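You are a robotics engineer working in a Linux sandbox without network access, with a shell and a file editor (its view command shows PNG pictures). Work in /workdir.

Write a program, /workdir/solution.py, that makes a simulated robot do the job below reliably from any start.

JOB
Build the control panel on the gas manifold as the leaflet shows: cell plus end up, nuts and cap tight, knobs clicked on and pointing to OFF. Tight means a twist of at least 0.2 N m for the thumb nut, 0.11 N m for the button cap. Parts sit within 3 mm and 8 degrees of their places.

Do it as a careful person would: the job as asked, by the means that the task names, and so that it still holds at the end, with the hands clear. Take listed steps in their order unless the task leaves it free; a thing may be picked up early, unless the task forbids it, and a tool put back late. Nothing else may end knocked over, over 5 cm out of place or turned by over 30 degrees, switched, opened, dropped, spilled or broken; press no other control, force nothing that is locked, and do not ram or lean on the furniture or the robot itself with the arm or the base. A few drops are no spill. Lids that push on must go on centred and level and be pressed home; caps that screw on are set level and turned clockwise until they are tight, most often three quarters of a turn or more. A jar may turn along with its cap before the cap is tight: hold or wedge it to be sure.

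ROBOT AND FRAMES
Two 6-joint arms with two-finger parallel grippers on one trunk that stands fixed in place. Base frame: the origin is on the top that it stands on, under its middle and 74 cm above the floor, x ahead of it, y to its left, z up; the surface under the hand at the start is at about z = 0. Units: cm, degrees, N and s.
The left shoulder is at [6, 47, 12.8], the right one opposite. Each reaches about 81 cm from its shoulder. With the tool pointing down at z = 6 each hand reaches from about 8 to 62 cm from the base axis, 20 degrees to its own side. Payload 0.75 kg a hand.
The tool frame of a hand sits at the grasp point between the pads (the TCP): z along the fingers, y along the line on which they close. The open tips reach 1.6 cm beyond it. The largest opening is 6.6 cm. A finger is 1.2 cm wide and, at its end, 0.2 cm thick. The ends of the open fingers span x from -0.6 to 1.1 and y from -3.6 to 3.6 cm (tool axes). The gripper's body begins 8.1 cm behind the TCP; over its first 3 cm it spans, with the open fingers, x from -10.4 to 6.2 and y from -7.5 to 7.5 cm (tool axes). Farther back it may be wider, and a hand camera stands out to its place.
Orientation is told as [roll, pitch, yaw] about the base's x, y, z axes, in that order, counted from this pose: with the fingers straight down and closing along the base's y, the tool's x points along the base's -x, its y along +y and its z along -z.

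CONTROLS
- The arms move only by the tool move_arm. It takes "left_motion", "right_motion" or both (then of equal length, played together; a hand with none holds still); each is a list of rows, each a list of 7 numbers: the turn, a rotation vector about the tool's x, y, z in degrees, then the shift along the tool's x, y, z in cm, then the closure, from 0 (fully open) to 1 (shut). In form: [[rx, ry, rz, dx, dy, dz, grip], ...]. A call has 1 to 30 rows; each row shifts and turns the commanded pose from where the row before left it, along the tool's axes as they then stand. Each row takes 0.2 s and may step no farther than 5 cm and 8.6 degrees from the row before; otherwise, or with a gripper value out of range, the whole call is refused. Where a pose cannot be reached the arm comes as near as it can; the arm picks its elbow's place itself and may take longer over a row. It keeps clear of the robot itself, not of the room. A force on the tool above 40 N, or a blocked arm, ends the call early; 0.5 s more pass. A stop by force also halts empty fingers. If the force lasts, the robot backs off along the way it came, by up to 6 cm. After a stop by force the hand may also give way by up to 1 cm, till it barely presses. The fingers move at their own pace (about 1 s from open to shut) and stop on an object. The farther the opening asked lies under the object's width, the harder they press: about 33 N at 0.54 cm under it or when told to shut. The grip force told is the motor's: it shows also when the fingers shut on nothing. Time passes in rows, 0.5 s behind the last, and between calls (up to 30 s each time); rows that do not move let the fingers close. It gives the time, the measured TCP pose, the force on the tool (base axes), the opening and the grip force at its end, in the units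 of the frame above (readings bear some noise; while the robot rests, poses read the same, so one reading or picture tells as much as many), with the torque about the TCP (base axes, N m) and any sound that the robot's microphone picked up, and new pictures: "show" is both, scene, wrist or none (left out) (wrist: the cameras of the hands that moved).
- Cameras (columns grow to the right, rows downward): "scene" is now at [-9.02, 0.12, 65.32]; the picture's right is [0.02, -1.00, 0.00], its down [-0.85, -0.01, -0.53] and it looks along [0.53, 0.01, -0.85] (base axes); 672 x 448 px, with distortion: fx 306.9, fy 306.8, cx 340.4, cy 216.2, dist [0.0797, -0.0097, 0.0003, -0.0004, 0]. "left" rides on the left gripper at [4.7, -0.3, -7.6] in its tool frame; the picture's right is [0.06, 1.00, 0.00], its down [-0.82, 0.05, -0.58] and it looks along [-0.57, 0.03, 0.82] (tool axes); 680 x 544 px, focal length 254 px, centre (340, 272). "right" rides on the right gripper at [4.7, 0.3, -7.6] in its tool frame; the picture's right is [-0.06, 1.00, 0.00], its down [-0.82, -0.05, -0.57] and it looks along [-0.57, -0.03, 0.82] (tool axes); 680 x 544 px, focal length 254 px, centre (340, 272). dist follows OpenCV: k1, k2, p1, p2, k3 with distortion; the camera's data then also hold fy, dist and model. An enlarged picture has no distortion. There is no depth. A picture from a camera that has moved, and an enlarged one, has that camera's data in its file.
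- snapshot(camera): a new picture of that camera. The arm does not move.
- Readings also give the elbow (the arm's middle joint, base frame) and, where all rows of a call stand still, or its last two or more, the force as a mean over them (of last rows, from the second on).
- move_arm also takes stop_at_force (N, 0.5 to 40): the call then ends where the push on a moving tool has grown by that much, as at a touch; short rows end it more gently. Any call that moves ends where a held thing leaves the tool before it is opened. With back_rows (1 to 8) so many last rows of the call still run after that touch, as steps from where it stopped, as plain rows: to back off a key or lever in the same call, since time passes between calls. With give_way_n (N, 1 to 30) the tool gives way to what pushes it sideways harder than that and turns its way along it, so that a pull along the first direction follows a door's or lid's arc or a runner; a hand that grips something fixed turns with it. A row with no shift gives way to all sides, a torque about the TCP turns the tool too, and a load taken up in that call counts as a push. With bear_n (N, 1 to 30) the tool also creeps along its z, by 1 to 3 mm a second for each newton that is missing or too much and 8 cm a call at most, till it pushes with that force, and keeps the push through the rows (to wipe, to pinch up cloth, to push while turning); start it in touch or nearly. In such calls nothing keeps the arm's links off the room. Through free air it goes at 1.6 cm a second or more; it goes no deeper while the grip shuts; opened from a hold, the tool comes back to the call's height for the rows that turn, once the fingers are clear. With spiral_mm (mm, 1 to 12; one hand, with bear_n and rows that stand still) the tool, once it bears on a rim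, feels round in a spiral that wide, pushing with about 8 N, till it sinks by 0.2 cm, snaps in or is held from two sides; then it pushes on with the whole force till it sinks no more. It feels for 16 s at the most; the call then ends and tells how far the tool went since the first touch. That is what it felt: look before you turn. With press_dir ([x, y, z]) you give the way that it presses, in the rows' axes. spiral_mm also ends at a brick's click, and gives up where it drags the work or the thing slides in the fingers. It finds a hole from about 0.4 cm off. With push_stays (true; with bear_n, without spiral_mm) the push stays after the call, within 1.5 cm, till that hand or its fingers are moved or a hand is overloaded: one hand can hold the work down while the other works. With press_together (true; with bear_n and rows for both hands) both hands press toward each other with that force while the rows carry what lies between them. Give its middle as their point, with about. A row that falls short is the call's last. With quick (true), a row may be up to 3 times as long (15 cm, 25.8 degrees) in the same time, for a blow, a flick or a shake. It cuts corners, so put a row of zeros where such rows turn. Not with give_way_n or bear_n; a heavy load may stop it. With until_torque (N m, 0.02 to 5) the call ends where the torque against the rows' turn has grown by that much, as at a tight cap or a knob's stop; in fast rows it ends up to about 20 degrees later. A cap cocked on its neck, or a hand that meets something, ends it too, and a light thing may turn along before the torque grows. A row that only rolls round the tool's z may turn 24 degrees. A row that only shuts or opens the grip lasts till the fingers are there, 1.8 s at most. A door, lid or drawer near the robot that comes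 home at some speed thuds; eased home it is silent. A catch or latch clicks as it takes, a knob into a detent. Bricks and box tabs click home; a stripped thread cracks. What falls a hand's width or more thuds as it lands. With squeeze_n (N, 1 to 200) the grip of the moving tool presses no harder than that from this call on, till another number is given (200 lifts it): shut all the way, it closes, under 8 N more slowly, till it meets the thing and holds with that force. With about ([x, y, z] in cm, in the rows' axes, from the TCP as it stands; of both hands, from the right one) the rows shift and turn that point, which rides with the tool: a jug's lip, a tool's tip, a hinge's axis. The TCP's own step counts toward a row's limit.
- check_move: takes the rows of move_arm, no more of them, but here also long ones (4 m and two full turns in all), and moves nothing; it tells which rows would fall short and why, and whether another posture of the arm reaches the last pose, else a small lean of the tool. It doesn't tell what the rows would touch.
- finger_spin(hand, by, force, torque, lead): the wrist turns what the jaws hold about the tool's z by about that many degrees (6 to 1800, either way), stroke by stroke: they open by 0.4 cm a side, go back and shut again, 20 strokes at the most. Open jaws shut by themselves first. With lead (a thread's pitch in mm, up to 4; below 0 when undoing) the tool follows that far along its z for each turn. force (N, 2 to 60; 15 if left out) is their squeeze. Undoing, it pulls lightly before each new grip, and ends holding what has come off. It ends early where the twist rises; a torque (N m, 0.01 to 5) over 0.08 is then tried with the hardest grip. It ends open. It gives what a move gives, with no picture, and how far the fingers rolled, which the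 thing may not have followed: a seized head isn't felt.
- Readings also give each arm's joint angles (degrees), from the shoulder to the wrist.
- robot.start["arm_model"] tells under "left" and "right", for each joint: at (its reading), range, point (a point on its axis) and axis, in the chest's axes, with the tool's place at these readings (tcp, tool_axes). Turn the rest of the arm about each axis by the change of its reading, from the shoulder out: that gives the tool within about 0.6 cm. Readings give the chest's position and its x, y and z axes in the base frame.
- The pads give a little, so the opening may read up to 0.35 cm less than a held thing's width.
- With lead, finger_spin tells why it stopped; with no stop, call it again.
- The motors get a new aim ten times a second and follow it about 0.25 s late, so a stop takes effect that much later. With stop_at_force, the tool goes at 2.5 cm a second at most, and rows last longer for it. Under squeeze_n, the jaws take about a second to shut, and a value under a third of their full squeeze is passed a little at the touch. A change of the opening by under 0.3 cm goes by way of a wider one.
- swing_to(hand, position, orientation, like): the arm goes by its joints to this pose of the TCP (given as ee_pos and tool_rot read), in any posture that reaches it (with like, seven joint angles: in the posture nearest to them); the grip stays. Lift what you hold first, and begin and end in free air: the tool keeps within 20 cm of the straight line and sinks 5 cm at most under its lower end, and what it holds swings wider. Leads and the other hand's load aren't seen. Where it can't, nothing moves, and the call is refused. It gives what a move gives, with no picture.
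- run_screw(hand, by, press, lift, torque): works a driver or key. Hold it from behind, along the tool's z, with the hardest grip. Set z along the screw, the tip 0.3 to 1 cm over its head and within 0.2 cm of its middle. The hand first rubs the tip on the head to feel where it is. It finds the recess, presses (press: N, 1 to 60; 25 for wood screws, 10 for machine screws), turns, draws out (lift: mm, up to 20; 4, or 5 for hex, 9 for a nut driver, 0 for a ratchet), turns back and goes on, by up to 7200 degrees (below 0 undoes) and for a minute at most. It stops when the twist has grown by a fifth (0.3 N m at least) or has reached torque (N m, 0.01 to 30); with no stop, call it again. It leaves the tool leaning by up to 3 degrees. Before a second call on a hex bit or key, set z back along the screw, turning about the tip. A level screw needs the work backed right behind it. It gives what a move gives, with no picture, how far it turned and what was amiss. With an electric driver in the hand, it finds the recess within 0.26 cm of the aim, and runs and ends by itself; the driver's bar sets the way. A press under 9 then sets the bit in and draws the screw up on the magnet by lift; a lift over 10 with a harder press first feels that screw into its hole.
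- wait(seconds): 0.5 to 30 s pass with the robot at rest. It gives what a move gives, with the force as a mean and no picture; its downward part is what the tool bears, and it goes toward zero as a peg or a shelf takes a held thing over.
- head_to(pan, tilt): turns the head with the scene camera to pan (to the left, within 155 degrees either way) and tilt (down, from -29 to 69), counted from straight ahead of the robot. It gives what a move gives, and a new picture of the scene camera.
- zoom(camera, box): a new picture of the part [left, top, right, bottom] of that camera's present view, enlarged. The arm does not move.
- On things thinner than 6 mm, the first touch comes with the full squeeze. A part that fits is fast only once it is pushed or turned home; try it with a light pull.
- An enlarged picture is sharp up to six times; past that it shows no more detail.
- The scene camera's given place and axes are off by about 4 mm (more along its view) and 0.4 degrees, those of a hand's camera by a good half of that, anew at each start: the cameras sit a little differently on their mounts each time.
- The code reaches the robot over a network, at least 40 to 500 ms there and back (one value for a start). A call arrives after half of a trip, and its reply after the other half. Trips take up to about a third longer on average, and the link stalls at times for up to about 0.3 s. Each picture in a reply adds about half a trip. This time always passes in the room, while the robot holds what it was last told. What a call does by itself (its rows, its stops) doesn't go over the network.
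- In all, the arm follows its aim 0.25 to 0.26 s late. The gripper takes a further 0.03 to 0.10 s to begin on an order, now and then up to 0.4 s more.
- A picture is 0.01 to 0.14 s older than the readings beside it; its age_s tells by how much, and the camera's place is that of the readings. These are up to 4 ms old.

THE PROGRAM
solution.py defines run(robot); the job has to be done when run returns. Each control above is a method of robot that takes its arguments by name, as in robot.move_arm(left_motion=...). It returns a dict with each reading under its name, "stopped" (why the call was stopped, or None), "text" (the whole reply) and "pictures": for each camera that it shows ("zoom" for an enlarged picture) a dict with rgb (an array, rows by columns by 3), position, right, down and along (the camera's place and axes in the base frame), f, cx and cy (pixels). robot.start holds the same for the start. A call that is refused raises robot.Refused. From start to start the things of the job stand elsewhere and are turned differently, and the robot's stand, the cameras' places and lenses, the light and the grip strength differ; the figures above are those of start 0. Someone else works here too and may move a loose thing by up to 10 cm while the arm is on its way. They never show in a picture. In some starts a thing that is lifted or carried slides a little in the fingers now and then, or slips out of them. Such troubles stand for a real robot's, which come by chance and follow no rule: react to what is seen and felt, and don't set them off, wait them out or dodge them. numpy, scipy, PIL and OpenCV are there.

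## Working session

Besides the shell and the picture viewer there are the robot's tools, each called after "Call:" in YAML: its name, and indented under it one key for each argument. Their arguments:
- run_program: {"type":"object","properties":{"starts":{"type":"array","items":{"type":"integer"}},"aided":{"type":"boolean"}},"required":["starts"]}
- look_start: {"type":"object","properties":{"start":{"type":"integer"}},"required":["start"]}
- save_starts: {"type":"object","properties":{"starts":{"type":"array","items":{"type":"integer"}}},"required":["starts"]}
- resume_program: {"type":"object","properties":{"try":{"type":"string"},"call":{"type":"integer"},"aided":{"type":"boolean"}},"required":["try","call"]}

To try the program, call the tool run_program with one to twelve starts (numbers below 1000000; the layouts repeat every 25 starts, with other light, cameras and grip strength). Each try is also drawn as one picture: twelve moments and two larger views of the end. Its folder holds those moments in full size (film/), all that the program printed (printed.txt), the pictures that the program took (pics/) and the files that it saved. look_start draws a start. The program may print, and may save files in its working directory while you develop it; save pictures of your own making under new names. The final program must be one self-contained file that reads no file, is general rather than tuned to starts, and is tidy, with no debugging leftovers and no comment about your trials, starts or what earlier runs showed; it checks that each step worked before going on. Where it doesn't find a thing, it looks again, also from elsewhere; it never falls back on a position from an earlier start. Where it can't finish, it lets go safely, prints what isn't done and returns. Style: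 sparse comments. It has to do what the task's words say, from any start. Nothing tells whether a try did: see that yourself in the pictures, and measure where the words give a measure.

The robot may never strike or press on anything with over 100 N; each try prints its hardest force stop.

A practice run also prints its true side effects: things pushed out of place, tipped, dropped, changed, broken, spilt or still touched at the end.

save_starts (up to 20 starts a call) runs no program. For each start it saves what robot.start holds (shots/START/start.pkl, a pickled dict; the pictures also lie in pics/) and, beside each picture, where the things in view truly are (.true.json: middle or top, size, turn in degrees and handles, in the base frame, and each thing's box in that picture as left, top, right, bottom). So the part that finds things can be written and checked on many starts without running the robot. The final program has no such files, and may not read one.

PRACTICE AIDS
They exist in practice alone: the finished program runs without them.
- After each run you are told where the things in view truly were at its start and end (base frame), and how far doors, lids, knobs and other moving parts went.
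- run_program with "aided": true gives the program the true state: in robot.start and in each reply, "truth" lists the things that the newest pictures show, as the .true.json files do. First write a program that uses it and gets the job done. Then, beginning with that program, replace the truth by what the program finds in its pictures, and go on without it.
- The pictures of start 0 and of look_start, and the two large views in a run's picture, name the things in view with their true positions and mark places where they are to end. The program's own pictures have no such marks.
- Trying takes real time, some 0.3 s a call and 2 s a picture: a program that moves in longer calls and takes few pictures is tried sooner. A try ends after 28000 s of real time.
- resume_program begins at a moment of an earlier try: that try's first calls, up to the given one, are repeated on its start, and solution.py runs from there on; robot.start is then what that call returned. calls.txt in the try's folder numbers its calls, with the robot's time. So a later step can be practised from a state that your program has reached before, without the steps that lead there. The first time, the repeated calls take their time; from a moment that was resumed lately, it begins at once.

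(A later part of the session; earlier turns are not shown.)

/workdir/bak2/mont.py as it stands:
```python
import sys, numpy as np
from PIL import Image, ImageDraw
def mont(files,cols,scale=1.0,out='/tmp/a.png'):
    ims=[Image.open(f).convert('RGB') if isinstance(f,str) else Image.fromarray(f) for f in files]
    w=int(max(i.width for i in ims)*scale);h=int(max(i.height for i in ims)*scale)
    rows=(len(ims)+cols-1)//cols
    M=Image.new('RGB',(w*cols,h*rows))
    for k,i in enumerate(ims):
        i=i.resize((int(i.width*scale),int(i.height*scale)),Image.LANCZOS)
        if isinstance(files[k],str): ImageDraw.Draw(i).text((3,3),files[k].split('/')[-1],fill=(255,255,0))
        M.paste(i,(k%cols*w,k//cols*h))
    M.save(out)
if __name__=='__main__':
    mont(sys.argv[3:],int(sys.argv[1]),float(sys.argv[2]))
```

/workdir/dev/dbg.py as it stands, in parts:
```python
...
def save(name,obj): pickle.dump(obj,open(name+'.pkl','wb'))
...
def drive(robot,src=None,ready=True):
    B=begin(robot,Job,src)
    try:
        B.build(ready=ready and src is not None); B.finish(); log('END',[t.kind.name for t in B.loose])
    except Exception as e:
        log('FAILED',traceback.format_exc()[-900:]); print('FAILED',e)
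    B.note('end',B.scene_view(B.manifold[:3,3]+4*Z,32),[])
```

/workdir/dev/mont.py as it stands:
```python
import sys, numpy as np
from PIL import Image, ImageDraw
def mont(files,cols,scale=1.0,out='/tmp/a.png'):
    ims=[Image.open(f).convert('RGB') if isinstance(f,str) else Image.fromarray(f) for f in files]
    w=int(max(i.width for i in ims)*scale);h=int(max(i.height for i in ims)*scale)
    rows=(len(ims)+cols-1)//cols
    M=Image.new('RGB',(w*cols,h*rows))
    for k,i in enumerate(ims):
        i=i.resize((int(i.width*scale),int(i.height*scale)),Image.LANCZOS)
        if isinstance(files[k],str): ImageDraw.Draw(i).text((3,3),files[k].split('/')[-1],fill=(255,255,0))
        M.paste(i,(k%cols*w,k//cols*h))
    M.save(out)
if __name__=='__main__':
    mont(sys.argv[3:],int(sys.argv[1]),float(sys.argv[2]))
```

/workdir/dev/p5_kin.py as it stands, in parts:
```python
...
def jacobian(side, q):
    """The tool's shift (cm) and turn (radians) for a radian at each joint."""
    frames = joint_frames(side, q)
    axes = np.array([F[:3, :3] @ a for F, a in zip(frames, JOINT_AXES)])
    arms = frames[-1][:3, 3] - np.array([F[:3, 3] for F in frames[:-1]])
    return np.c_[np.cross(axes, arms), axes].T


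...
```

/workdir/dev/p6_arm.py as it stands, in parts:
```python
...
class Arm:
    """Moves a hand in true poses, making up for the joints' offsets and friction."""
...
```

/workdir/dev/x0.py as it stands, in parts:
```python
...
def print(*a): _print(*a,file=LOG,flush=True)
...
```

```bash
cd /workdir/dev; cat p4_fit.py; cat dbg.py; cat ed.py; cat t24.py
```

```text
# ---------------------------------------------------------------- fitting shapes to pictures

class View:
    """A picture with its camera's pose; `blind` marks the pixels that the robot covers."""

    def __init__(self, picture, camera=None):
        rgb = picture['rgb']
        self.f, self.c = picture['f'], np.array([picture['cx'], picture['cy']])
        if 'dist' in picture:
            K = np.array([[self.f, 0, self.c[0]], [0, picture['fy'], self.c[1]], [0, 0, 1]])
            flat = np.array([[self.f, 0, self.c[0]], [0, self.f, self.c[1]], [0, 0, 1]])
            rgb = cv2.undistort(rgb, K, np.array(picture['dist'], float), None, flat)
        self.rgb = rgb
        self.size = np.array(rgb.shape[1::-1])
        self.camera = camera_of(picture) if camera is None else camera
        self.blind = np.zeros(rgb.shape[:2], np.uint8)
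        self.cover, self.maps, self.mat = [], {}, None
        r, g, b = cv2.split(cv2.GaussianBlur(rgb.astype(np.float32), (0, 0), 0.7))
        self.tones = cv2.merge([(r + g + b) / 3, 1.6 * (r - g), 0.8 * (g - b)])

    @property
    def eye(self):
        return self.camera[:3, 3]

    def seen_from(self, frame):
        """The same view with its poses told in another frame."""
        view = copy.copy(self)
        view.camera, view.cover = inv(frame) @ self.camera, [(shape, inv(frame) @ T) for shape, T in self.cover]
        return view

    def project(self, P):
        Q = apply(inv(self.camera), P)
        return Q[..., :2] / np.maximum(Q[..., 2:], 0.3) * self.f + self.c

    def ray(self, uv):
        uv = np.asarray(uv, float)
        return unit(np.concatenate([(uv - self.c) / self.f, np.ones_like(uv[..., :1])], -1)) @ self.camera[:3, :3].T

    def on_level(self, uv, z):
        d = self.ray(uv)
        return self.eye + d * (z - self.eye[2]) / np.minimum(d[..., 2:], -0.02)

    def scale_at(self, p):
        return self.f / max(apply(inv(self.camera), p)[2], 2.0)

    def shows(self, uv, margin=3):
        return ((uv >= margin) & (uv < self.size - 1 - margin)).all(-1)

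    def edges(self, shape, T, step):
        """The shape's edge samples that this view shows, in the shape's frame."""
        P, D, w = shape.edges(apply(inv(T), self.eye), step)
        W = apply(T, P)
        keep = self.shows(self.project(W)) & (apply(inv(self.camera), W)[:, 2] > 2) & ~self.hidden(W)
        return P[keep], D[keep], w[keep]

    def add_cover(self, items):
        self.cover = self.cover + [(shape, T) for shape, T in items if self.shows(self.project(apply(T, shape.cloud(0.6)))).any()]
        self.maps.pop('known', None)

    def hidden(self, P):
        return np.any([np.zeros(len(P), bool)] + [shape.hides(apply(inv(T), P), apply(inv(T), self.eye)) for shape, T in self.cover], 0)

    def sample(self, image, P):
        """The image's values where the points appear, and zero outside it."""
        uv = self.project(P)
        u, v = np.moveaxis(np.clip(np.round(uv), 0, self.size - 1).astype(int), -1, 0)
        return image[v, u] * self.shows(uv)

    def normals(self, W, D):
        uv = self.project(W)
        along = unit(self.project(W + 0.02 * D) - uv)
        return uv, along[:, ::-1] * (1, -1)

    def nearest_edges(self, uv, normal, window):
        """The offset of the likeliest edge along each normal, and how clear it is (0 to 1)."""
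        offsets = np.arange(-int(2 * window) - 3, int(2 * window) + 4)
        along = normal[:, ::-1] * (1, -1)
        tones = 0
        for side in (-1.5, 0, 1.5):
            at = ((uv + side * along)[:, None] + offsets[:, None] * normal[:, None]).astype(np.float32)
            tones = tones + cv2.remap(self.tones, at, None, cv2.INTER_LINEAR, borderMode=cv2.BORDER_REPLICATE) / 3
        slope = norm(tones[:, 2:] - tones[:, :-2], axis=-1)
        before, here, after = slope[:, :-2], slope[:, 1:-1], slope[:, 2:]
        strength = here / (tones[:, 2:-2, 0] + 14)
        clear = strength ** 2 / (strength ** 2 + 0.012) * ((here >= before) & (here >= after))
        k = (clear * strength ** 0.3 * np.exp(-0.5 * (offsets[2:-2] / window) ** 2)).argmax(1)
        a, b, c, clear = (values[np.arange(len(k)), k] for values in (before, here, after, clear))
        return offsets[2:-2][k] + np.clip(0.5 * (a - c) / np.minimum(a - 2 * b + c, -1e-6), -0.5, 0.5), clear

    def silhouette(self, shape, T, step=0.4):
        mask = np.zeros(self.rgb.shape[:2], np.uint8)
        for P in shape.skins(step):
            cv2.fillConvexPoly(mask, cv2.convexHull((8 * self.project(apply(T, P))).astype(np.int32)), 1, shift=3)
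        return mask

    def known(self):
        """Marks the pixels that show the robot or other known things."""
        if 'known' not in self.maps:
            masks = [self.silhouette(shape, T, 0.6) for shape, T in self.cover]
            self.maps['known'] = cv2.dilate(np.max([self.blind, *masks], 0), np.ones((3, 3), np.uint8)) > 0
        return self.maps['known']

    def colours(self):
        """Soft masks of the parts' colours, judged against the mat's."""
        if 'colours' not in self.maps:
            r, g, b = cv2.split(np.log((cv2.GaussianBlur(self.rgb.astype(np.float32), (0, 0), 1) + 4) / self.mat))
            light, red, yellow = (r + g + b) / 3, r - g, g - b
            green = (np.abs(red) < 0.05) & (np.abs(yellow) < 0.06) & (light > -0.9)
            if green.mean() > 0.03:
                light -= np.percentile(light[green], 60)

            def over(x, level, width):
                return np.clip((x - level) / width + 0.5, 0, 1)

            plain = over(0.12, yellow, 0.1) * over(red, 0.1, 0.08) * over(0.5, red, 0.1)
            self.maps['colours'] = {
                'brass': over(yellow, 0.42, 0.12) * over(red, 0.15, 0.1), 'red': over(red, 0.7, 0.2) * over(0.3, yellow, 0.2),
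                'blue': over(-yellow - red / 2, 0.36, 0.15), 'black': plain * over(-0.42, light, 0.25),
                'steel': plain * over(light, -0.7, 0.25) * over(0.02, yellow, 0.06)}
        return self.maps['colours']

    def edge_maps(self, blur):
        """Soft maps of where edges of eight directions lie."""
        if blur in self.maps:
            return self.maps[blur]
        tones = cv2.GaussianBlur(self.tones, (0, 0), max(0.6, blur / 3))
        gain = max(1, blur / 3) / 4 / (tones[..., :1] + 14)
        gx, gy = (cv2.Sobel(tones, cv2.CV_32F, *d) * gain for d in ((1, 0), (0, 1)))
        size = np.sqrt((gx * gx + gy * gy).sum(-1)) + 1e-6
        maps = []
        for a in np.arange(8) * np.pi / 8:
            share = ((np.float32(np.cos(a)) * gx + np.float32(np.sin(a)) * gy) ** 2).sum(-1) / size ** 2
            strength = cv2.GaussianBlur(share ** 4 * size ** 2 / (size ** 2 + 0.012), (0, 0), blur / 2)
            maps.append(strength - cv2.blur(strength, (int(6 * blur) | 1,) * 2))
        self.maps[blur] = np.array(maps) * (self.blind == 0)
        return self.maps[blur]


def camera_of(picture):
    axes = np.array([picture['right'], picture['down'], picture['along']]).T
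    return pose(picture['position'], Rotation.from_matrix(axes).as_matrix())


def mat_colour(picture):
    rgb = picture['rgb'].reshape(-1, 3).astype(np.float32) + 4
    green = rgb[:, 1] / np.sqrt(rgb[:, 0] * rgb[:, 2])
    return np.median(rgb[(green > np.percentile(green, 90)) & (rgb[:, 1] > 50)], 0)


class Fit:
    """A fitted pose, the share of its edges that were found, and the information on its nudge."""

    def __init__(self, T, share=0.0, count=0, information=None):
        self.T, self.share, self.count, self.information = T, share, count, information


def edge_scores(view, shape, poses, blur, step):
    """How well the shape's edges lie on the picture's at each pose; all poses are near the first."""
    P, D, w = view.edges(shape, poses[0], step)
    maps = view.edge_maps(blur)
    scores = []
    for chunk in np.array_split(poses, len(poses) // 400 + 1):
        uv = view.project(apply_each(chunk, P))
        d = view.project(apply_each(chunk, P + 0.02 * D)) - uv
        k = np.round(np.arctan2(d[..., 1], d[..., 0]) * 8 / np.pi + 4).astype(int) % 8
        u, v = np.moveaxis(np.clip(np.round(uv), 0, view.size - 1).astype(int), -1, 0)
        scores.append((maps[k, v, u] * view.shows(uv)) @ w)
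    return np.concatenate(scores)


def search(view, shape, poses, blur, step, best=1):
    return poses[np.argsort(-edge_scores(view, shape, poses, blur, step), kind='stable')[:best]]


def refine(views, shape, T, spread, reach=8, step=0.3, prior=None, finest=1.5):
    """Pulls the shape's edges onto those in the views; spread is the doubt on each part of a nudge."""
    prior = T if prior is None else prior
    stiffness = np.diag(1 / np.square(np.maximum(spread, 1e-4)))
    for window in np.geomspace(max(reach, finest), finest, 7):
        rows, found, total = [], 0.0, 0.0
        for view in views:
            P, D, w = view.edges(shape, T, step)
            if not len(P):
                continue
            uv, n = view.normals(apply(T, P), D @ T[:3, :3].T)
            at, clear = view.nearest_edges(uv, n, window)
            rows.append((view, P, n, uv + at[:, None] * n, w * clear))
            found += (w * (clear > 0.2) * (np.abs(at) < 1.2 * finest)).sum()
            total += w.sum()
        if total < 6:
            return Fit(prior)
        for _ in range(3):
            H, slope = np.zeros((6, 6)), np.zeros(6)
            for view, P, n, target, w in rows:
                W = apply(T, P)
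                Q = apply(inv(view.camera), W)
                miss = ((view.project(W) - target) * n).sum(1)
                pull = np.c_[n, -(n * Q[:, :2]).sum(1) / Q[:, 2]] * view.f / Q[:, 2:] @ view.camera[:3, :3].T
                J = np.c_[pull, np.radians(np.cross(W - T[:3, 3], pull))]
                weight = w / (1 + (miss / (0.6 * window)) ** 2) ** 2 * min(1, 40 / w.sum().clip(1)) / (0.5 * window) ** 2
                H += J.T @ (J * weight[:, None])
                slope += J.T @ (weight * miss)
            T = nudged(T, -np.linalg.solve(H + stiffness, slope + stiffness @ gap(T, prior)))
    return Fit(T, found / total, total, H)


def grid(T, spans, steps):
    """T itself, then nudges of it on a grid."""
    axes = [np.arange(-int(s / d), int(s / d) + 1) * d for s, d in zip(spans, steps)]
    v = np.r_[np.zeros((1, 6)), np.stack(np.meshgrid(*axes), -1).reshape(-1, 6)]
    poses = np.tile(T, (len(v), 1, 1))
    poses[:, :3, 3] += v[:, :3]
    poses[:, :3, :3] = turn(v[:, 3:]) @ T[:3, :3]
    return poses


import pickle, time, traceback
from PIL import Image, ImageDraw
np.set_printoptions(precision=2, suppress=True, linewidth=220)
LOG=open('log.txt','w'); COUNT=[0]
def log(*a): print(*a,file=LOG,flush=True)
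def save(name,obj): pickle.dump(obj,open(name+'.pkl','wb'))
def lite(view):
    v=copy.copy(view); v.maps={}; d=dict(v.__dict__); d.pop('tones'); d['cover']=[]; return d
def note(self,tag,view,items,*a):
    t=max(arm.reply['t'] for arm in self.arms)
    if view is None: return log('%6.1f    '%t,tag,*a)
    COUNT[0]+=1; log('%6.1f #%03d'%(t,COUNT[0]),tag,*a)
    im=view.rgb.copy()
    for (shape,T),col in zip(items,itertools.cycle([(0,255,255),(255,0,255),(255,255,0)])):
        P,D,w=view.edges(shape,T,min(.3,4/view.scale_at(T[:3,3])))
        for u in view.project(apply(T,P)).round().astype(int): im[u[1],u[0]]=col
    Image.fromarray(im[::-1,::-1] if hasattr(view,'q') else im).save('n%03d.jpg'%COUNT[0],quality=92)
    if KEEP: save('n%03d'%COUNT[0],(tag,lite(view),[T for s,T in items]))
Bench.note=note; KEEP=True
KINDS=[VALVE,NUT,RING,KNOB,CELL,CAP,FASCIA]
class Spy:
    def __init__(s,r): s.r=r; s.n=0; s.start=r.start; s.Refused=r.Refused; s.talk=False
    def __getattr__(s,k):
        f=getattr(s.r,k)
        def g(**a):
            s.n+=1; rep=f(**a)
            extra={x:y for x,y in rep.items() if y is not None and x not in('text','pictures','t','truth') and not x.startswith(('left_','right_','chest','head')) and 'joints allow' not in x and not x.startswith('stopped in') and 'stops so far' not in x}
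            if k not in('zoom','snapshot') and (s.talk or extra or 'bear_n' in a) and 'until_torque' not in a:
                log('       call',s.n,k,{x:y for x,y in a.items() if 'motion' not in x and x not in('press_dir','hand','about','position','orientation','like')},str(extra)[:260])
            return rep
        return g
def checkpoint(B,name):
    th=lambda t:t and (KINDS.index(t.kind),t.T,t.score,t.studied)
    save('ck_'+name,dict(n=B.robot.n,start=START[0],arms=[{k:(th(v) if k=='load' else v and (v.T,v.width) if k=='grasp' else v) for k,v in a.__dict__.items() if k not in('robot','reply')} for a in B.arms],mis=[th(t) for t in B.misjudged],spot=B.last_spot,err=B.scene_error,M=B.manifold,furn=[T for s,T in B.furniture],loose=[th(t) for t in B.loose],fitted=[th(t) for t in B.fitted]))
    log('ck',name)
START=[None]
def begin(robot,cls,src=None):
    spy=Spy(robot)
    if src is None:
        START[0]=dict(robot.start); return cls(spy)
    c=pickle.load(open('/workdir/runs/'+src+'.pkl','rb')); START[0]=spy.start=c['start']; spy.n=c['n']; B=cls(spy); th=lambda t:t and Thing(KINDS[t[0]],*t[1:])
    for a,d in zip(B.arms,c['arms']): a.__dict__.update(d); a.load=th(d['load']); a.grasp=d.get('grasp') and Grasp(*d['grasp']); a.take(robot.start)
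    B.misjudged=[th(t) for t in c.get('mis',[])]; B.last_spot=c.get('spot'); B.scene_error,B.manifold=c['err'],c['M']; B.furniture=[(f[0],T) for f,T in zip(FURNITURE,c['furn'])]; B.loose=[th(t) for t in c['loose']]; B.fitted=[th(t) for t in c['fitted']]
    B.ground=Terrain([(STAND,np.eye(4)),(MANIFOLD,B.manifold),(WALL,B.manifold)]+B.furniture)
    B.finished=Terrain([(s.kind.shape,B.manifold@T) for s in STEPS for T in s.places],B.ground); return B

def listing(B): log('   LOOSE',[(t.kind.name.split()[-1],*t.middle.round().astype(int)[:2].tolist(),round(float(t.score),1))+((round(float(t.T[2,2]),1),) if t.T[2,2]<.9 else ()) for t in B.loose])
_survey=Bench.survey
def survey(B):
    _survey(B); listing(B)
    if B.tries: B.note('scene',B.scene_view((38,0,0),75),[(t.kind.shape,t.T) for t in B.loose])
Bench.survey=survey
_advance=Job.advance
def advance(B,step):
    checkpoint(B,str(B.robot.n)); _advance(B,step)
Job.advance=advance
def drive(robot,src=None,ready=True):
    B=begin(robot,Job,src)
    try:
        B.build(ready=ready and src is not None); B.finish(); log('END',[t.kind.name for t in B.loose])
    except Exception as e:
        log('FAILED',traceback.format_exc()[-900:]); print('FAILED',e)
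    B.note('end',B.scene_view(B.manifold[:3,3]+4*Z,32),[])
def sub(path, old, new, count=1):
    s=open(path).read()
    assert s.count(old)>=1, ('missing', path, old[:70])
    assert count!=1 or s.count(old)==1, ('many', path, old[:70])
    open(path,'w').write(s.replace(old,new))
def between(path, a, b, new):
    s=open(path).read(); i=s.index(a); j=s.index(b,i) if b else len(s)
    open(path,'w').write(s[:i]+new+s[j:])
from t4 import *
import re
RIM=Shape(Lathe([(1.075,5.6-2.2),(1.075,TUBE_TOP-2.2)],bore=0.75,foot=False))
def vec(s): return np.array([float(x) for x in s.split()])
ims=[]
for run in sorted(glob.glob('../runs/025_start*')):
    run=run.split('/')[-1]; on=False; L=open(f'../runs/{run}/log.txt').read().split('\n')
    for i,l in enumerate(L):
        if ' PLAN ' in l: on='PLAN cell' in l
        if on and ' hover ' in l:
            ns=[int(re.search(r'#(\d+)',x)[1]) for x in (L[i-2],L[i-1],[x for x in L[i+1:i+5] if ' hand ' in x][0])]
            ok=vec(re.search(r'lowered \[(.*?)\]',[x for x in L[i+1:i+5] if 'lowered' in x][0])[1])[2]<2
            v,(seen,)=ld(run,ns[0]); hv,(load,)=ld(run,ns[1]); v.cover=[(CELL.shape,v.tool@load)]
            out=[]
            f=refine([v],RIM,seen,[.2,.2,.001,.01,.01,.01],8,.05); out.append(gap(f.T,seen)[:2]@v.tool[:2,:2])
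            f3=refine([v],RIM,seen,[.2,.2,.2,.01,.01,.01],8,.05)
            for n in ns[1:]:
                w,(load,)=ld(run,n); w.camera=w.tool@w.camera; w.cover=[(CELL.shape,w.tool@load),(fingers(1.3,.07),w.tool)]
                g=refine([w],RIM,seen,[.2,.2,.001,.01,.01,.01],10,.05); out.append(gap(g.T,seen)[:2]@v.tool[:2,:2])
                if n==ns[2] and len(ims)<12 and not ok: ims.append(draw(w,[(RIM,g.T),(CELL.shape,w.tool@load)],.08,True)[250:500,210:470])
            c=w.tool@load
            print(run[4:],'OK' if ok else '--','site/hover/contact rim',*out,'%.2f'%g.share,'z3 %.2f'%gap(f3.T,seen)[2],'cell',gap(c,seen)[:2]@v.tool[:2,:2],'z %.2f'%gap(c,seen)[2],'cell-rim',gap(c,g.T)[:2]@v.tool[:2,:2])
mont(ims,4,1.3)
```

```bash
cd /workdir/dev; cat t21.py | head -30; grep -h " hover \| lowered \| relaxed " ../runs/025_start36/log.txt | cut -c1-170 | sed -n 1,75p
```

```text
import re,sys,numpy as np
np.set_printoptions(precision=2,suppress=True,linewidth=200)
import glob
def vec(s): return np.array([float(x) for x in s.split()])
allr=[]
for d in sorted(glob.glob('../runs/%s_start*'%sys.argv[1])):
    H={'left':[],'right':[]}; R={'left':[],'right':[]}
    for l in open(d+'/log.txt'):
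        if ' PLAN ' in l: side='left' if ' left ' in l else 'right'; kind=l.split()[2]
        m=re.search(r'hover \[(.*?)\]',l)
        if m: H[side].append(vec(m[1])[:3])
        m=re.search(r'relaxed (\S+) \[(.*?)\] \[(.*?)\]',l)
        if m: R[side].append(vec(m[2])[2]-float(m[1])); allr.append((kind,float(m[1]),vec(m[2])[2],vec(m[3])[2]))
    print(d[-7:],*[ '%s hover z %s xy %.2f rise %s'%(s[0],np.percentile(np.array(H[s])[:,2],[0,50,100]),np.median(np.linalg.norm(np.array(H[s])[:,:2],axis=1)),np.percentile(R[s],[0,50,100])) for s in H if H[s] and R[s]])
for k in sorted({r[0] for r in allr}):
    a=np.array([r[1:] for r in allr if r[0]==k]); print(k,len(a),'pressed',np.percentile(a[:,0],[0,10,50,90,100]),'rise',np.percentile(a[:,1]-a[:,0],[0,10,50,90,100]),'fz',np.percentile(a[:,2],[0,50,100]))
 168.4     hover [ 0.   -0.02  0.11 -0.44 -0.19  0.22] [ 0.1 -1.3  0.7]
 179.3     lowered [-0.03 -0.03  0.02  0.28 -0.33  0.18] [-2.5  1.3 15.2] 10
 181.2     relaxed 0.03 [-0.02 -0.03  0.04  0.22 -0.57  0.6 ] [ 0.4 -0.3  2.2]
 216.0     hover [-0.08  0.05 -0.04  0.11 -0.14 -0.25] [ 1.   0.6 -0.6]
 226.9     lowered [-0.09 -0.08 -0.19 -0.1   0.25  0.17] [ 0.5  0.  10.1] 10
 228.6     relaxed -0.19 [-0.1  -0.12 -0.19 -0.19  0.23  0.21] [0.9 0.9 4.1]
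 266.5     hover [-0.04 -0.21 -0.08 -0.3   0.24 -0.27] [-1.1 -0.1  0.1]
 275.2     lowered [ 0.07 -0.09  0.87 -0.5  -0.22  0.14] [ 0.9  1.2 16. ] 7
 289.2     lowered [-0.04  0.13  0.   -0.97 -0.8   0.31] [-1.6  3.  11.8] 4
 291.2     relaxed 0.0 [-0.01  0.14  0.17 -0.99 -0.58  0.23] [-1.6  1.1 -1.8]
 332.9     lowered [ 0.04 -0.21 -0.23 -0.22  0.25  0.32] [-0.3 -1.4 10.7] 5
 371.4     hover [-0.07 -0.03 -0.11 -0.25 -0.27 -0.13] [0.1 0.1 0.7]
 382.2     lowered [-0.05 -0.03 -0.08 -0.02  0.74 -0.08] [-1.1  1.7 15.6] 10
 384.1     relaxed -0.07 [-0.06 -0.03 -0.07 -0.15  0.81 -0.07] [ 0.6 -1.9  3.5]
 415.4     hover [-0.12  0.09 -0.42  0.12 -0.4  -0.08] [ 2.8 -5.  -2.8]
 420.9     lowered [0.02 0.02 1.63 0.81 1.16 0.03] [ 1.  -2.1  9.5] 2
 427.0     lowered [-0.03  0.08  0.66  0.5   1.51 -0.16] [ 0.1 -1.4  7.3] 2
 428.9     relaxed 0.79 [-0.02  0.13  0.77  2.24  1.02 -0.23] [ 2.3 -5.   4.4]
 440.4     hover [ 0.11 -0.1   0.21 -0.34 -0.42  0.1 ] [-0.1 -0.5 -2.8]
 454.4     lowered [-0.04  0.06  1.45  0.13 -0.18  0.09] [-0.1 -0.9  9.6] 7
 463.1     lowered [ 0.06  0.07  0.68  0.48 -0.69 -0.18] [-1.2  2.  10.6] 4
 465.4     relaxed 0.82 [ 0.06  0.17  0.86  2.67 -0.95 -0.39] [ 0.1 -0.1 -4.3]
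 476.9     hover [-0.09  0.03  0.27 -0.14 -0.29 -0.11] [ 0.9 -0.8 -0.9]
 480.4     lowered [0.02 0.09 1.63 0.25 0.38 0.15] [ 1.8 -1.8  7.1] 3
 489.1     lowered [-0.12  0.   -0.1  -0.91  0.98  0.15] [-3.2  4.1 10.9] 4
 491.3     relaxed -0.03 [-0.14  0.02  0.03  0.09  1.42  0.1 ] [ 0.5 -0.1 -2.5]
 525.7     hover [ 0.   -0.04  0.03  0.17  0.58 -0.16] [0.9 1.2 1.1]
 533.4     lowered [-0.02 -0.12  0.5  -0.29 -0.22  0.15] [ 0.7 -0.7  7.4] 7
 534.9     relaxed 0.48 [-0.01 -0.12  0.49 -0.4  -1.62  0.31] [ 0.  -0.4 -1.2]
 682.5     lowered [-0.13  0.08 -0.17  0.18 -0.17  0.08] [ 0.7 -0.2  7.1] 5
 724.2     hover [-0.24  0.09  0.07  0.22  0.49 -0.16] [0.2 0.4 1.3]
 730.1     lowered [ 0.03 -0.02  1.48  0.02 -0.13  0.2 ] [-2.   1.4 13.3] 4
 746.7     lowered [-0.22 -1.53  0.11 -0.47 -0.63 -0.68] [-0.3  0.9 11.1] 3
 748.5     relaxed inf [-0.26 -1.39  0.2   5.09  0.46 -0.79] [ 0.5  0.6 -0.8]
 757.9     hover [-0.04 -0.12 -0.1  -0.4  -0.07 -0.04] [0.2 0.  3.3]
 763.4     lowered [ 0.03 -0.04  1.59  0.08  0.19  0.17] [-1.7  1.8 15.9] 4
 773.0     lowered [-0.02  0.22  0.75 -0.07  0.48 -0.05] [-5.5  5.2 12.8] 2
 774.9     relaxed 0.76 [-0.02  0.21  0.77 -0.56  0.43 -0.01] [-0.6 -0.3 -4.5]
 913.1     hover [-0.14  0.03  0.01 -0.11  0.35  0.13] [0.8 0.9 0.9]
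 928.1     lowered [-0.   -0.12 -0.06  0.24 -0.31  0.  ] [-1.   1.4  9.8] 12
 929.9     relaxed -0.06 [-0.   -0.12 -0.05  0.02 -0.12  0.02] [-1.   0.5  0.1]
 962.8     hover [ 0.08  0.   -0.2  -0.03  0.48 -0.41] [0.3 0.5 1.3]
 975.8     lowered [-0.04 -0.03  0.01  0.09 -0.59 -0.47] [ 1.  -1.7 10. ] 12
 977.7     relaxed 0.0 [-0.13  0.03  0.03  0.69 -0.57 -0.03] [-1.9  2.4 -1.2]
1006.4     hover [ 0.13  0.09 -0.21  0.17  0.29  0.18] [-0.2  0.1  0.8]
1021.5     lowered [ 0.03 -0.11 -0.06 -0.45 -0.31 -0.33] [-1.7 -0.1 12.6] 13
1023.4     relaxed -0.07 [ 0.01 -0.07 -0.07 -0.2   0.04 -0.32] [ 2.4 -2.7  3.6]
1052.5     hover [ 0.12 -0.01 -0.29  0.16  0.16  0.07] [-0.1 -0.9  0.3]
1067.8     lowered [ 0.01 -0.09 -0.11 -0.25 -0.67 -0.15] [ 0.7 -1.8 11.8] 13
1069.7     relaxed -0.1 [ 0.01 -0.07 -0.1   0.16 -0.12  0.03] [ 3.  -3.5  4.2]
1101.3     hover [ 0.22  0.09 -0.4   0.77 -6.85 -0.78] [ 0.1 -1.1  1. ]
1117.8     lowered [-0.08 -0.06  0.07 -0.42 -0.09  0.22] [-1.7  1.3 12.8] 11
1120.0     relaxed 0.07 [-0.07  0.    0.08  0.15 -0.64 -0.42] [ 1.  -1.5 -3.4]
1150.3     hover [ 0.02  0.01 -0.41  0.05  0.01  0.14] [-0.4  0.3  0.8]
1162.2     lowered [-0.02 -0.01  0.   -0.31  0.21  0.  ] [ 0.1 -1.7 13.2] 11
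1164.2     relaxed 0.01 [-0.08  0.1   0.04  0.73  0.52  0.07] [-0.5  0.5 -7. ]
1203.3     hover [-0.08  0.03 -0.55 -0.24 -0.1   0.2 ] [ 1.  -0.9  0.6]
1218.5     lowered [-0.15 -0.13 -0.14  0.62  0.36 -0.27] [-3.3  2.1 14.5] 11
1221.1     relaxed 0.02 [-0.32  0.03  0.05  2.34  0.76  0.21] [  1.   -1.  -10.8]
1278.6     lowered [-0.02 -0.05  0.23  1.53  3.42  0.01] [-0.3  0.7 14.8] 2
1283.1     lowered [ 0.06 -0.19  0.01  0.22  2.38 -0.1 ] [-2.5  2.3 21.3] 4
1285.8     relaxed 0.04 [-0.05 -0.09  0.08  0.99  3.98 -0.53] [-0.2 -0.1 -9.3]
1327.4     hover [ 0.13  0.01 -0.85  0.36 -0.05  0.27] [ 3.8 -7.   0.8]
1348.8     lowered [ 0.03 -0.05  0.   -1.18 -0.22 -0.3 ] [-1.8  0.3 13.2] 17
1351.8     relaxed 0.0 [-0.07  0.01  0.39 -0.72 -0.21 -0.1 ] [-1.4  2.7 -2.2]
1360.8     hover [ 0.21  0.15 -0.86  0.19 -0.43  0.34] [ 4.1 -6.7  1.2]
1385.7     lowered [-0.03 -0.11 -0.01 -1.46 -1.21 -0.6 ] [-0.1 -0.4 14.5] 21
1388.6     relaxed 0.0 [-0.08 -0.01  0.43 -0.81 -1.93 -0.31] [ 0.3  0.9 -3.9]
1400.8     hover [ 0.16  0.16 -0.97  0.16  0.12  0.43] [ 3.9 -7.4  1.1]
1425.6     lowered [-0.01 -0.06  0.01 -1.32 -1.56 -0.37] [ 0.2 -2.  13.5] 20
1428.5     relaxed 0.02 [-0.1  -0.01  0.19 -0.84 -1.89 -0.27] [ 1.3 -1.4 -2.7]
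1443.1     lowered [ 0.03 -0.29  0.16 -0.32 -0.63  0.27] [-1.3  1.6  7.8] 4
1490.7     hover [-0.26 -0.14 -0.19 -0.89  0.62 -0.69] [3.7 5.7 0.7]
1507.0     lowered [ 0.22  0.13  1.15  2.28 -1.86  0.21] [ 1.7  3.  12.9] 14
1516.7     lowered [ 0.33  0.86  0.93  3.93 -3.33  0.23] [ 2.2  7.5 19.5] 9
```

```bash
cd /workdir/dev; cat show.sh tr.sh mk.sh
```

```text
#!/bin/bash
# show.sh run_start from to [width]
awk -v a=$2 -v b=$3 '{t=$1+0; if(t>0) on=(t>=a && t<=b); if(on) print}' /workdir/runs/$1/log.txt | grep -v -E "^ck|stops so far': [^,]*(, the hardest at [0-9]* N')?}$" | awk '!/locate/ || !s[$1]++' | cut -c1-${4:-165}
#!/bin/bash
# tr.sh run_start [before] [width]: the lines before each trouble
grep -v -E "^ck|LOOSE|#[0-9]+ scene" /workdir/runs/$1/log.txt | awk '!/locate/ || !s[$1]++' | grep -B${2:-3} TROUBLE | cut -c1-${3:-150}
#!/bin/sh
# usage: mk.sh extra files...
cd /workdir/dev; cat p[0-9]*.py "$@" > ../solution.py; python3 -m py_compile ../solution.py; date
```

```bash
cd /workdir/dev; mkdir -p ../bak4; cp p*.py dbg.py ../bak4/; cp ../solution.py ../bak4/solution_025.py; cat p5_kin.py; cat e6.py; grep -n "PLAN knob\|^ck" ../runs/025_start36/log.txt | grep -B1 "PLAN knob" | cut -c1-160
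```

```text
# ---------------------------------------------------------------- kinematics
# Joints: waist, shoulder, elbow, forearm roll, wrist pitch, wrist roll.

SHOULDER_Y = {'left': 47.0, 'right': -47.0}
UPPER_ARM, FOREARM, HAND = 30.594, 30.0, 19.97
JOINT_AXES = (Z, Y, Y, Z, Y, Z)
LINKS = (0, UPPER_ARM, 0, FOREARM, 0, HAND)
LOWER = np.array([-170, -80, 7, -100, 14, -168])
UPPER = np.array([170, 79, 160, 100, 123, 168])


def shoulder(side):
    return np.array([6.0, SHOULDER_Y[side], 12.8])


def joint_frames(side, q):
    """The frame after each joint, then the tool's."""
    frames, T = [], pose(shoulder(side))
    for axis, c, s, length in zip(JOINT_AXES, np.cos(np.radians(q)), np.sin(np.radians(q)), LINKS):
        R = [[c, -s, 0], [s, c, 0], [0, 0, 1]] if axis[2] else [[c, 0, s], [0, 1, 0], [-s, 0, c]]
        frames.append(T @ pose(R=R))
        T = frames[-1] @ pose(length * Z)
    return frames + [T]


def forward(side, q):
    return joint_frames(side, q)[-1]


def inverse(side, T):
    """Joint angles, elbow up, for one pose or many; the elbow reads zero where a pose is out of reach."""
    w = T[..., :3, 3] - HAND * T[..., :3, 2] - shoulder(side)
    d = norm(w, axis=-1)
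    bend = np.pi - np.arccos(np.clip((UPPER_ARM ** 2 + FOREARM ** 2 - d * d) / (2 * UPPER_ARM * FOREARM), -1, 1))
    lift = np.arccos(w[..., 2] / d) - np.arctan2(FOREARM * np.sin(bend), UPPER_ARM + FOREARM * np.cos(bend))
    waist = np.arctan2(w[..., 1], w[..., 0])
    cw, sw, cp, sp = np.cos(waist), np.sin(waist), np.cos(lift + bend), np.sin(lift + bend)
    rows = [cw * cp, sw * cp, -sp, -sw, cw, 0 * d, cw * sp, sw * sp, cp]
    W = np.stack(rows, -1).reshape(T[..., :3, :3].shape) @ T[..., :3, :3]
    angles = [waist, lift, bend, np.arctan2(W[..., 1, 2], W[..., 0, 2]),
              np.arccos(np.clip(W[..., 2, 2], -1, 1)), np.arctan2(W[..., 2, 1], -W[..., 2, 0])]
    return np.degrees(np.stack(angles, -1))


def jacobian(side, q):
    """The tool's shift (cm) and turn (radians) for a radian at each joint."""
    frames = joint_frames(side, q)
    axes = np.array([F[:3, :3] @ a for F, a in zip(frames, JOINT_AXES)])
    arms = frames[-1][:3, 3] - np.array([F[:3, 3] for F in frames[:-1]])
    return np.c_[np.cross(axes, arms), axes].T


def read_pose(reply, side):
    R = Rotation.from_euler('xyz', reply[side + '_tool_rot'], degrees=True).as_matrix() @ DOWN
    return pose(reply[side + '_ee_pos'], R)


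def run(robot): drive(robot)
261:ck 663
262:1073.6     PLAN knob left [18.19 34.25  1.3 ] 1.0 -> None cost 0.3 width 3.5 lean 8
278:ck 702
279:1123.9     PLAN knob left [25.92 46.41  1.3 ] 1.0 -> None cost 0.1 width 3.5 lean 0
295:ck 734
296:1168.3     PLAN knob left [58.11 38.04  1.3 ] 1.0 -> None cost 0.1 width 3.5 lean 0
317:ck 788
318:1257.2     PLAN knob left [35.68 11.97  7.38] 1.0 -> None cost 0.1 width 3.5 lean 4
331:ck 809
332:1290.2     PLAN knob left [43.56 19.99  1.3 ] 1.0 -> None cost 0.5 width 3.5 lean 7
373:ck 944
374:1457.5     PLAN knob right [21.47 -0.01  1.3 ] 1.0 -> None cost 0.1 width 3.5 lean 0
```

```bash
cd /workdir/dev; cat > e8.py <<'EOF'
DATA=[]
_play=Arm.play
def play(self,rows,aim,**o):
    r=_play(self,rows,aim,**o)
    DATA.append((self.side,self.q.copy(),self.aim.copy(),self.aim_known,self.force.copy(),np.array(self.reply[self.side+'_torque']),self.reply['t'],self.load is not None))
    save('data',DATA)
    if len(DATA)>110: raise RuntimeError('enough')
    return r
Arm.play=play
def run(robot): drive(robot,'025_start36/ck_734')
EOF
./mk.sh dbg.py e8.py
```

```text
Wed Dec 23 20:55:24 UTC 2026
```

Call:
resume_program:
  try: "025_start36"
  call: 734

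```text
start 36: the program ran to its end; ended at 1371 s after 146 calls; force stops 0; side effects: cp cell is still touched; picture: runs/026_start36/film.png
truly, at the start (base frame, cm): panel fascia middle [22.6, 5.5, 0.9], turned -86.0 degrees; gas valve middle [11.6, -2.2, 2.6], turned -135.0 degrees; dial ring middle [36.4, 30.9, 0.6], turned 168.0 degrees; gas valve middle [9.4, -10.6, 2.6], turned -15.0 degrees; dial ring middle [31.3, 38.8, 0.6], turned 25.0 degrees; gas valve middle [45.2, -36.7, 2.6], turned -151.0 degrees; dial ring middle [44.8, 36.9, 0.6], turned -154.0 degrees; gas valve middle [43.0, -11.2, 2.6], turned 106.0 degrees; dial ring middle [10.5, 32.5, 0.6], turned 59.0 degrees; igniter cell middle [7.3, -29.1, 2.5], turned -86.0 degrees; valve knob middle [18.0, 34.1, 1.3], turned 162.0 degrees; valve knob middle [57.7, 37.6, 1.3], turned 6.0 degrees; valve knob middle [43.2, 19.7, 1.3], turned 114.0 degrees; valve knob middle [25.8, 46.2, 1.3], turned -11.0 degrees; thumb nut middle [40.4, -18.0, 0.9], turned 47.0 degrees; thumb nut middle [33.0, -39.3, 0.9], turned -96.0 degrees
truly, at the end (base frame, cm): panel fascia middle [35.3, 4.7, 4.5], turned -90.0 degrees; dial ring middle [35.3, 18.5, 6.0], turned -161.0 degrees; dial ring middle [35.2, 4.9, 6.0], turned -1.0 degrees; dial ring middle [35.3, -1.9, 6.0], turned 177.0 degrees; gas valve middle [35.9, 11.7, 4.7], turned -90.0 degrees; dial ring middle [35.2, 11.8, 6.0], turned 90.0 degrees; igniter cell middle [26.5, -13.8, 3.2], turned -145.0 degrees; valve knob middle [35.2, 18.5, 7.3], turned -91.0 degrees; valve knob middle [35.2, 11.8, 7.3], turned -89.0 degrees; valve knob middle [35.2, -1.9, 7.3], turned -90.0 degrees; valve knob middle [35.2, 4.9, 7.3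], turned -89.0 degrees; thumb nut middle [35.2, 23.5, 6.3], turned -97.0 degrees; button cap middle [16.2, -29.6, 1.2], turned 123.0 degrees; burner panel leaflet middle [59.5, 5.0, 13.3], turned -90.0 degrees
Setback: the cell does not go in.
FAILED enough
```

```bash
cd /workdir/dev; cat devlib.py; cat > t28.py <<'EOF'
from devlib import *
import pickle
D=pickle.load(open('../runs/026_start36/data.pkl','rb'))
np.set_printoptions(precision=2,suppress=True,linewidth=200)
for side in ('left','right'):
    A=[];B=[]
    for s,q,aim,known,f,t,tt,load in D:
        if s!=side or not known: continue
        J=jacobian(side,q); tau=-(J[:3].T@f/100+J[3:].T@t)
        A.append(aim-q);B.append(tau)
        if side=='left' and len(A)<45: print('%.0f'%tt,aim-q,tau,f)
    A=np.array(A);B=np.array(B)
    for j in range(6):
        dA=np.diff(A[:,j]);dB=np.diff(B[:,j])
        k=(dA@dB)/(dA@dA); c=np.polyfit(A[:,j],B[:,j],1)
        print(side,j,len(A),'K diff %.3f'%k,'fit',c,'res %.3f'%np.std(B[:,j]-np.polyval(c,A[:,j])),'spread %.2f'%A[:,j].std())
EOF
python3 t28.py
```

```text
import pickle, glob, json, sys, os, time
from PIL import Image
from mont import mont
HERE=os.path.dirname(os.path.abspath(__file__))
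for _f in sorted(glob.glob(HERE+'/p[0-9]*.py')): exec(compile(open(_f).read(),_f,'exec'))
np.set_printoptions(precision=2, suppress=True, linewidth=220)
def draw(view,items,step=0.15,flip=False,up=1):
    im=cv2.resize(view.rgb,None,fx=up,fy=up,interpolation=cv2.INTER_CUBIC)
    im[cv2.resize(view.blind,None,fx=up,fy=up)>0,2]=90
    for (shape,T),col in zip(items,itertools.cycle([(0,255,255),(255,0,255),(255,255,0)])):
        P,D,w=view.edges(shape,T,step)
        for u in (view.project(apply(T,P))+.5)*up-.5: im[int(round(u[1])),int(round(u[0]))]=col
    return im[::-1,::-1] if flip else im
1176 [ 0.36 -0.53  1.08 -0.01 -0.81  0.2 ] [-0.57  1.1   0.8  -0.21  0.11  0.03] [1.2 0.8 2.2]
1181 [ 0.23 -0.36  0.94 -0.02 -1.24  0.06] [-0.14  0.61  0.61 -0.04  0.2   0.02] [1.3 0.  1.1]
1184 [ 0.12 -0.35  0.93  0.15 -1.27  0.24] [-0.01  0.73  0.54  0.05  0.07  0.05] [ 0.7 -0.2  1.4]
1184 [ 0.12 -0.36  0.71  0.03 -0.85 -0.11] [ 0.25  0.34 -0.21  0.04 -0.31 -0.03] [-1.8 -0.1  0.9]
1186 [ 0.12 -0.35  0.65  0.03 -0.8  -0.11] [ 0.24  1.31 -0.08  0.09 -0.67 -0.02] [-3.4  0.2  3.1]
1187 [ 0.04 -3.05  0.5   0.24 -0.91 -0.26] [ 0.4  -1.18 -0.59  0.18  0.11  0.02] [ 0.  -0.8 -2.4]
1195 [ 0.1  -0.43  0.98  0.09 -1.01 -0.1 ] [-0.02  0.51  0.04  0.05 -0.29  0.01] [-0.6  0.8  1.2]
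1198 [ 0.2  -2.57  1.06  0.16 -1.21 -0.07] [0.4  0.11 1.34 0.14 0.94 0.01] [ 2.6 -4.5  0.6]
1200 [ 0.24  0.15  0.3  -0.02 -0.57 -0.06] [0.07 0.49 0.51 0.06 0.1  0.02] [ 0.4 -0.8  1.2]
1202 [ 0.24  0.11  0.33 -0.23 -0.69  0.4 ] [ 0.29  0.   -0.14  0.13 -0.1   0.03] [-0.9  0.   0. ]
1203 [ 0.19  0.08  0.58 -0.05 -0.91 -0.03] [ 0.33  0.41  0.35  0.16 -0.    0.04] [-0.3 -0.9  1.1]
1204 [ 0.14 -0.03  0.67 -0.01 -0.97 -0.28] [ 0.12  0.37  0.37  0.04  0.06 -0.01] [ 0.2 -0.6  0.9]
1205 [ 0.19 -0.01  0.58 -0.11 -1.05 -0.1 ] [ 0.31  0.38  0.13  0.12 -0.13 -0.  ] [-0.7 -0.2  1. ]
1206 [ 0.17 -0.13  0.81 -0.06 -1.42 -0.11] [ 0.29  0.99  0.39  0.13 -0.21  0.01] [-1.   0.2  2.3]
1207 [ 0.18 -0.07  1.05  0.03 -1.54 -0.12] [ 1.01  2.67  1.66  0.39 -0.08 -0.03] [-1.6 -1.4  6. ]
1208 [ 0.21  0.1   1.23  0.07 -1.81 -0.09] [ 0.39  4.37  2.6   0.13 -0.25  0.  ] [-0.8 -0.4  9.9]
1209 [ 0.23 -0.11  0.66  0.15 -1.07 -0.05] [-0.18  0.78  0.44 -0.06 -0.07  0.02] [0.2 0.3 1.8]
1210 [ 0.24  0.06  0.28  0.09 -0.72 -0.1 ] [0.17 0.83 0.83 0.07 0.2  0.01] [ 0.5 -1.2  1.8]
1211 [ 0.25  0.22  0.43  0.14 -0.94 -0.1 ] [ 0.4   1.13  0.61  0.2  -0.14 -0.  ] [-0.8 -0.4  2.7]
1212 [ 0.26  0.32  0.68  0.14 -1.29 -0.09] [ 0.53  2.15  1.19  0.19 -0.21 -0.03] [-1.1 -0.4  5. ]
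1213 [ 0.23  0.43  0.85  0.23 -1.62 -0.04] [ 0.73  5.09  2.25  0.4  -0.91 -0.02] [-3.1  1.3 12. ]
1214 [ 0.24  0.66  0.96  0.23 -1.73 -0.01] [ 0.69  7.94  3.76  0.28 -1.16  0.03] [-3.7  2.  18.4]
1217 [ 0.02 -0.88  0.19  0.01 -0.62 -0.01] [-0.52 -3.21 -1.83 -0.14  0.33  0.  ] [ 1.   0.6 -7.6]
1218 [ 0.03 -0.72 -0.09 -0.04 -0.15  0.12] [-0.31 -3.7  -2.07 -0.04  0.38  0.01] [ 0.8  0.1 -8.7]
1219 [ 0.06 -0.69  0.03  0.06 -0.57  0.12] [-0.58 -0.63 -1.24 -0.25 -0.58 -0.02] [-1.1  3.4 -1.3]
1221 [ 0.06 -2.15 -0.39  0.07 -0.32 -0.02] [-0.14 -0.91 -0.58  0.    0.04  0.05] [ 0.1  0.2 -2.1]
1226 [ 0.18  0.14  0.81 -0.29 -1.1   0.33] [-0.12  0.44  0.41 -0.03  0.04  0.01] [ 0.7 -0.2  1.1]
1230 [ 0.14  0.59  0.02 -0.3  -0.68  0.42] [-0.26  0.59  0.31 -0.12 -0.07 -0.  ] [0.3 0.5 1.4]
1232 [ 0.11  0.25  0.34 -0.41 -0.72  0.5 ] [-0.22  0.32  0.08 -0.14 -0.13 -0.02] [0.1 0.6 0.9]
1233 [ 0.06  0.26 -0.02 -0.08 -0.55  0.07] [ 0.27  0.22 -0.18  0.11 -0.19  0.01] [-1.3  0.2  0.6]
1234 [ 0.13  0.    0.07 -0.24 -0.78  0.34] [ 0.02  0.   -0.31 -0.   -0.25  0.  ] [-0.9  0.6  0.3]
1235 [ 0.09 -2.29 -0.04 -0.19 -0.83  0.02] [ 0.06 -0.44 -0.03 -0.08  0.24 -0.05] [ 0.5 -0.4 -1.3]
1236 [ 0.07 -2.23  0.04 -0.28 -1.05 -0.03] [ 0.   -0.28  0.38 -0.03  0.36 -0.01] [ 1.7 -1.2 -0.9]
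1238 [ 0.09 -2.14 -0.02 -0.3  -0.94 -0.  ] [-0.19  0.23  0.55 -0.11  0.26 -0.02] [ 1.6 -0.6  0.3]
1239 [ 0.01 -2.06 -0.48  0.29 -0.54 -0.51] [-0.01 -0.58 -0.04 -0.05  0.3  -0.03] [ 0.8 -0.5 -1.6]
1246 [-0.   -0.62  0.85  0.1  -1.08 -0.2 ] [-0.49 -0.62 -0.93 -0.12 -0.88 -0.02] [-1.7  4.3 -1.3]
1249 [-0.12 -3.52  2.93 -0.02 -1.99 -0.45] [-0.44  0.64  1.05 -0.22  1.07 -0.03] [ 3.5 -4.3  1.4]
1251 [ 0.13 -3.06  1.13 -0.08 -1.02 -0.1 ] [-0.07  1.05  1.86 -0.05  1.61  0.03] [ 4.3 -7.1  1.8]
1253 [ 0.12 -0.75  1.04  0.18 -1.34 -0.01] [ 0.06  0.21  0.48 -0.02  0.44 -0.01] [ 1.2 -2.2  0.4]
1254 [ 0.14 -0.71  0.88 -0.13 -1.28  0.06] [ 0.35 -0.13 -0.46  0.1  -0.5  -0.02] [-1.7  1.7 -0.1]
1255 [ 0.15 -0.83  1.17 -0.17 -1.79 -0.34] [ 0.46 -0.49 -1.29  0.24 -1.31 -0.02] [-3.9  5.  -0.6]
1256 [ 0.13 -1.24  1.84  0.02 -2.01 -0.12] [ 0.23 -0.04 -0.34  0.04 -0.43 -0.01] [-1.3  1.4  0.1]
1257 [ 0.16 -1.35  1.78 -0.08 -1.63  0.06] [ 0.06 -0.29 -0.48  0.07 -0.4   0.  ] [-1.2  1.8 -0.5]
1258 [ 0.12 -1.2   1.46  0.05 -1.53 -0.13] [ 0.03  0.46  0.45 -0.01  0.22  0.  ] [ 0.7 -1.3  0.9]
left 0 70 K diff 0.837 fit [ 1.62 -0.17] res 0.326 spread 0.10
left 1 70 K diff 0.870 fit [0.81 2.42] res 2.878 spread 1.04
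left 2 70 K diff 0.927 fit [ 1.51 -0.45] res 1.490 spread 0.72
left 3 70 K diff 0.135 fit [0.55 0.01] res 0.173 spread 0.16
left 4 70 K diff 0.294 fit [-0.1   0.05] res 0.717 spread 0.48
left 5 70 K diff 0.024 fit [ 0.02 -0.  ] res 0.023 spread 0.19
right 0 41 K diff 0.425 fit [ 0.19 -0.05] res 0.221 spread 0.19
right 1 41 K diff 0.207 fit [0.49 0.97] res 1.215 spread 0.97
right 2 41 K diff 1.846 fit [1.61 0.55] res 0.756 spread 0.43
right 3 41 K diff 0.066 fit [ 0.09 -0.02] res 0.103 spread 0.14
right 4 41 K diff -0.333 fit [-0.05  0.04] res 0.494 spread 0.32
right 5 41 K diff 0.009 fit [-0.  0.] res 0.017 spread 0.32
```

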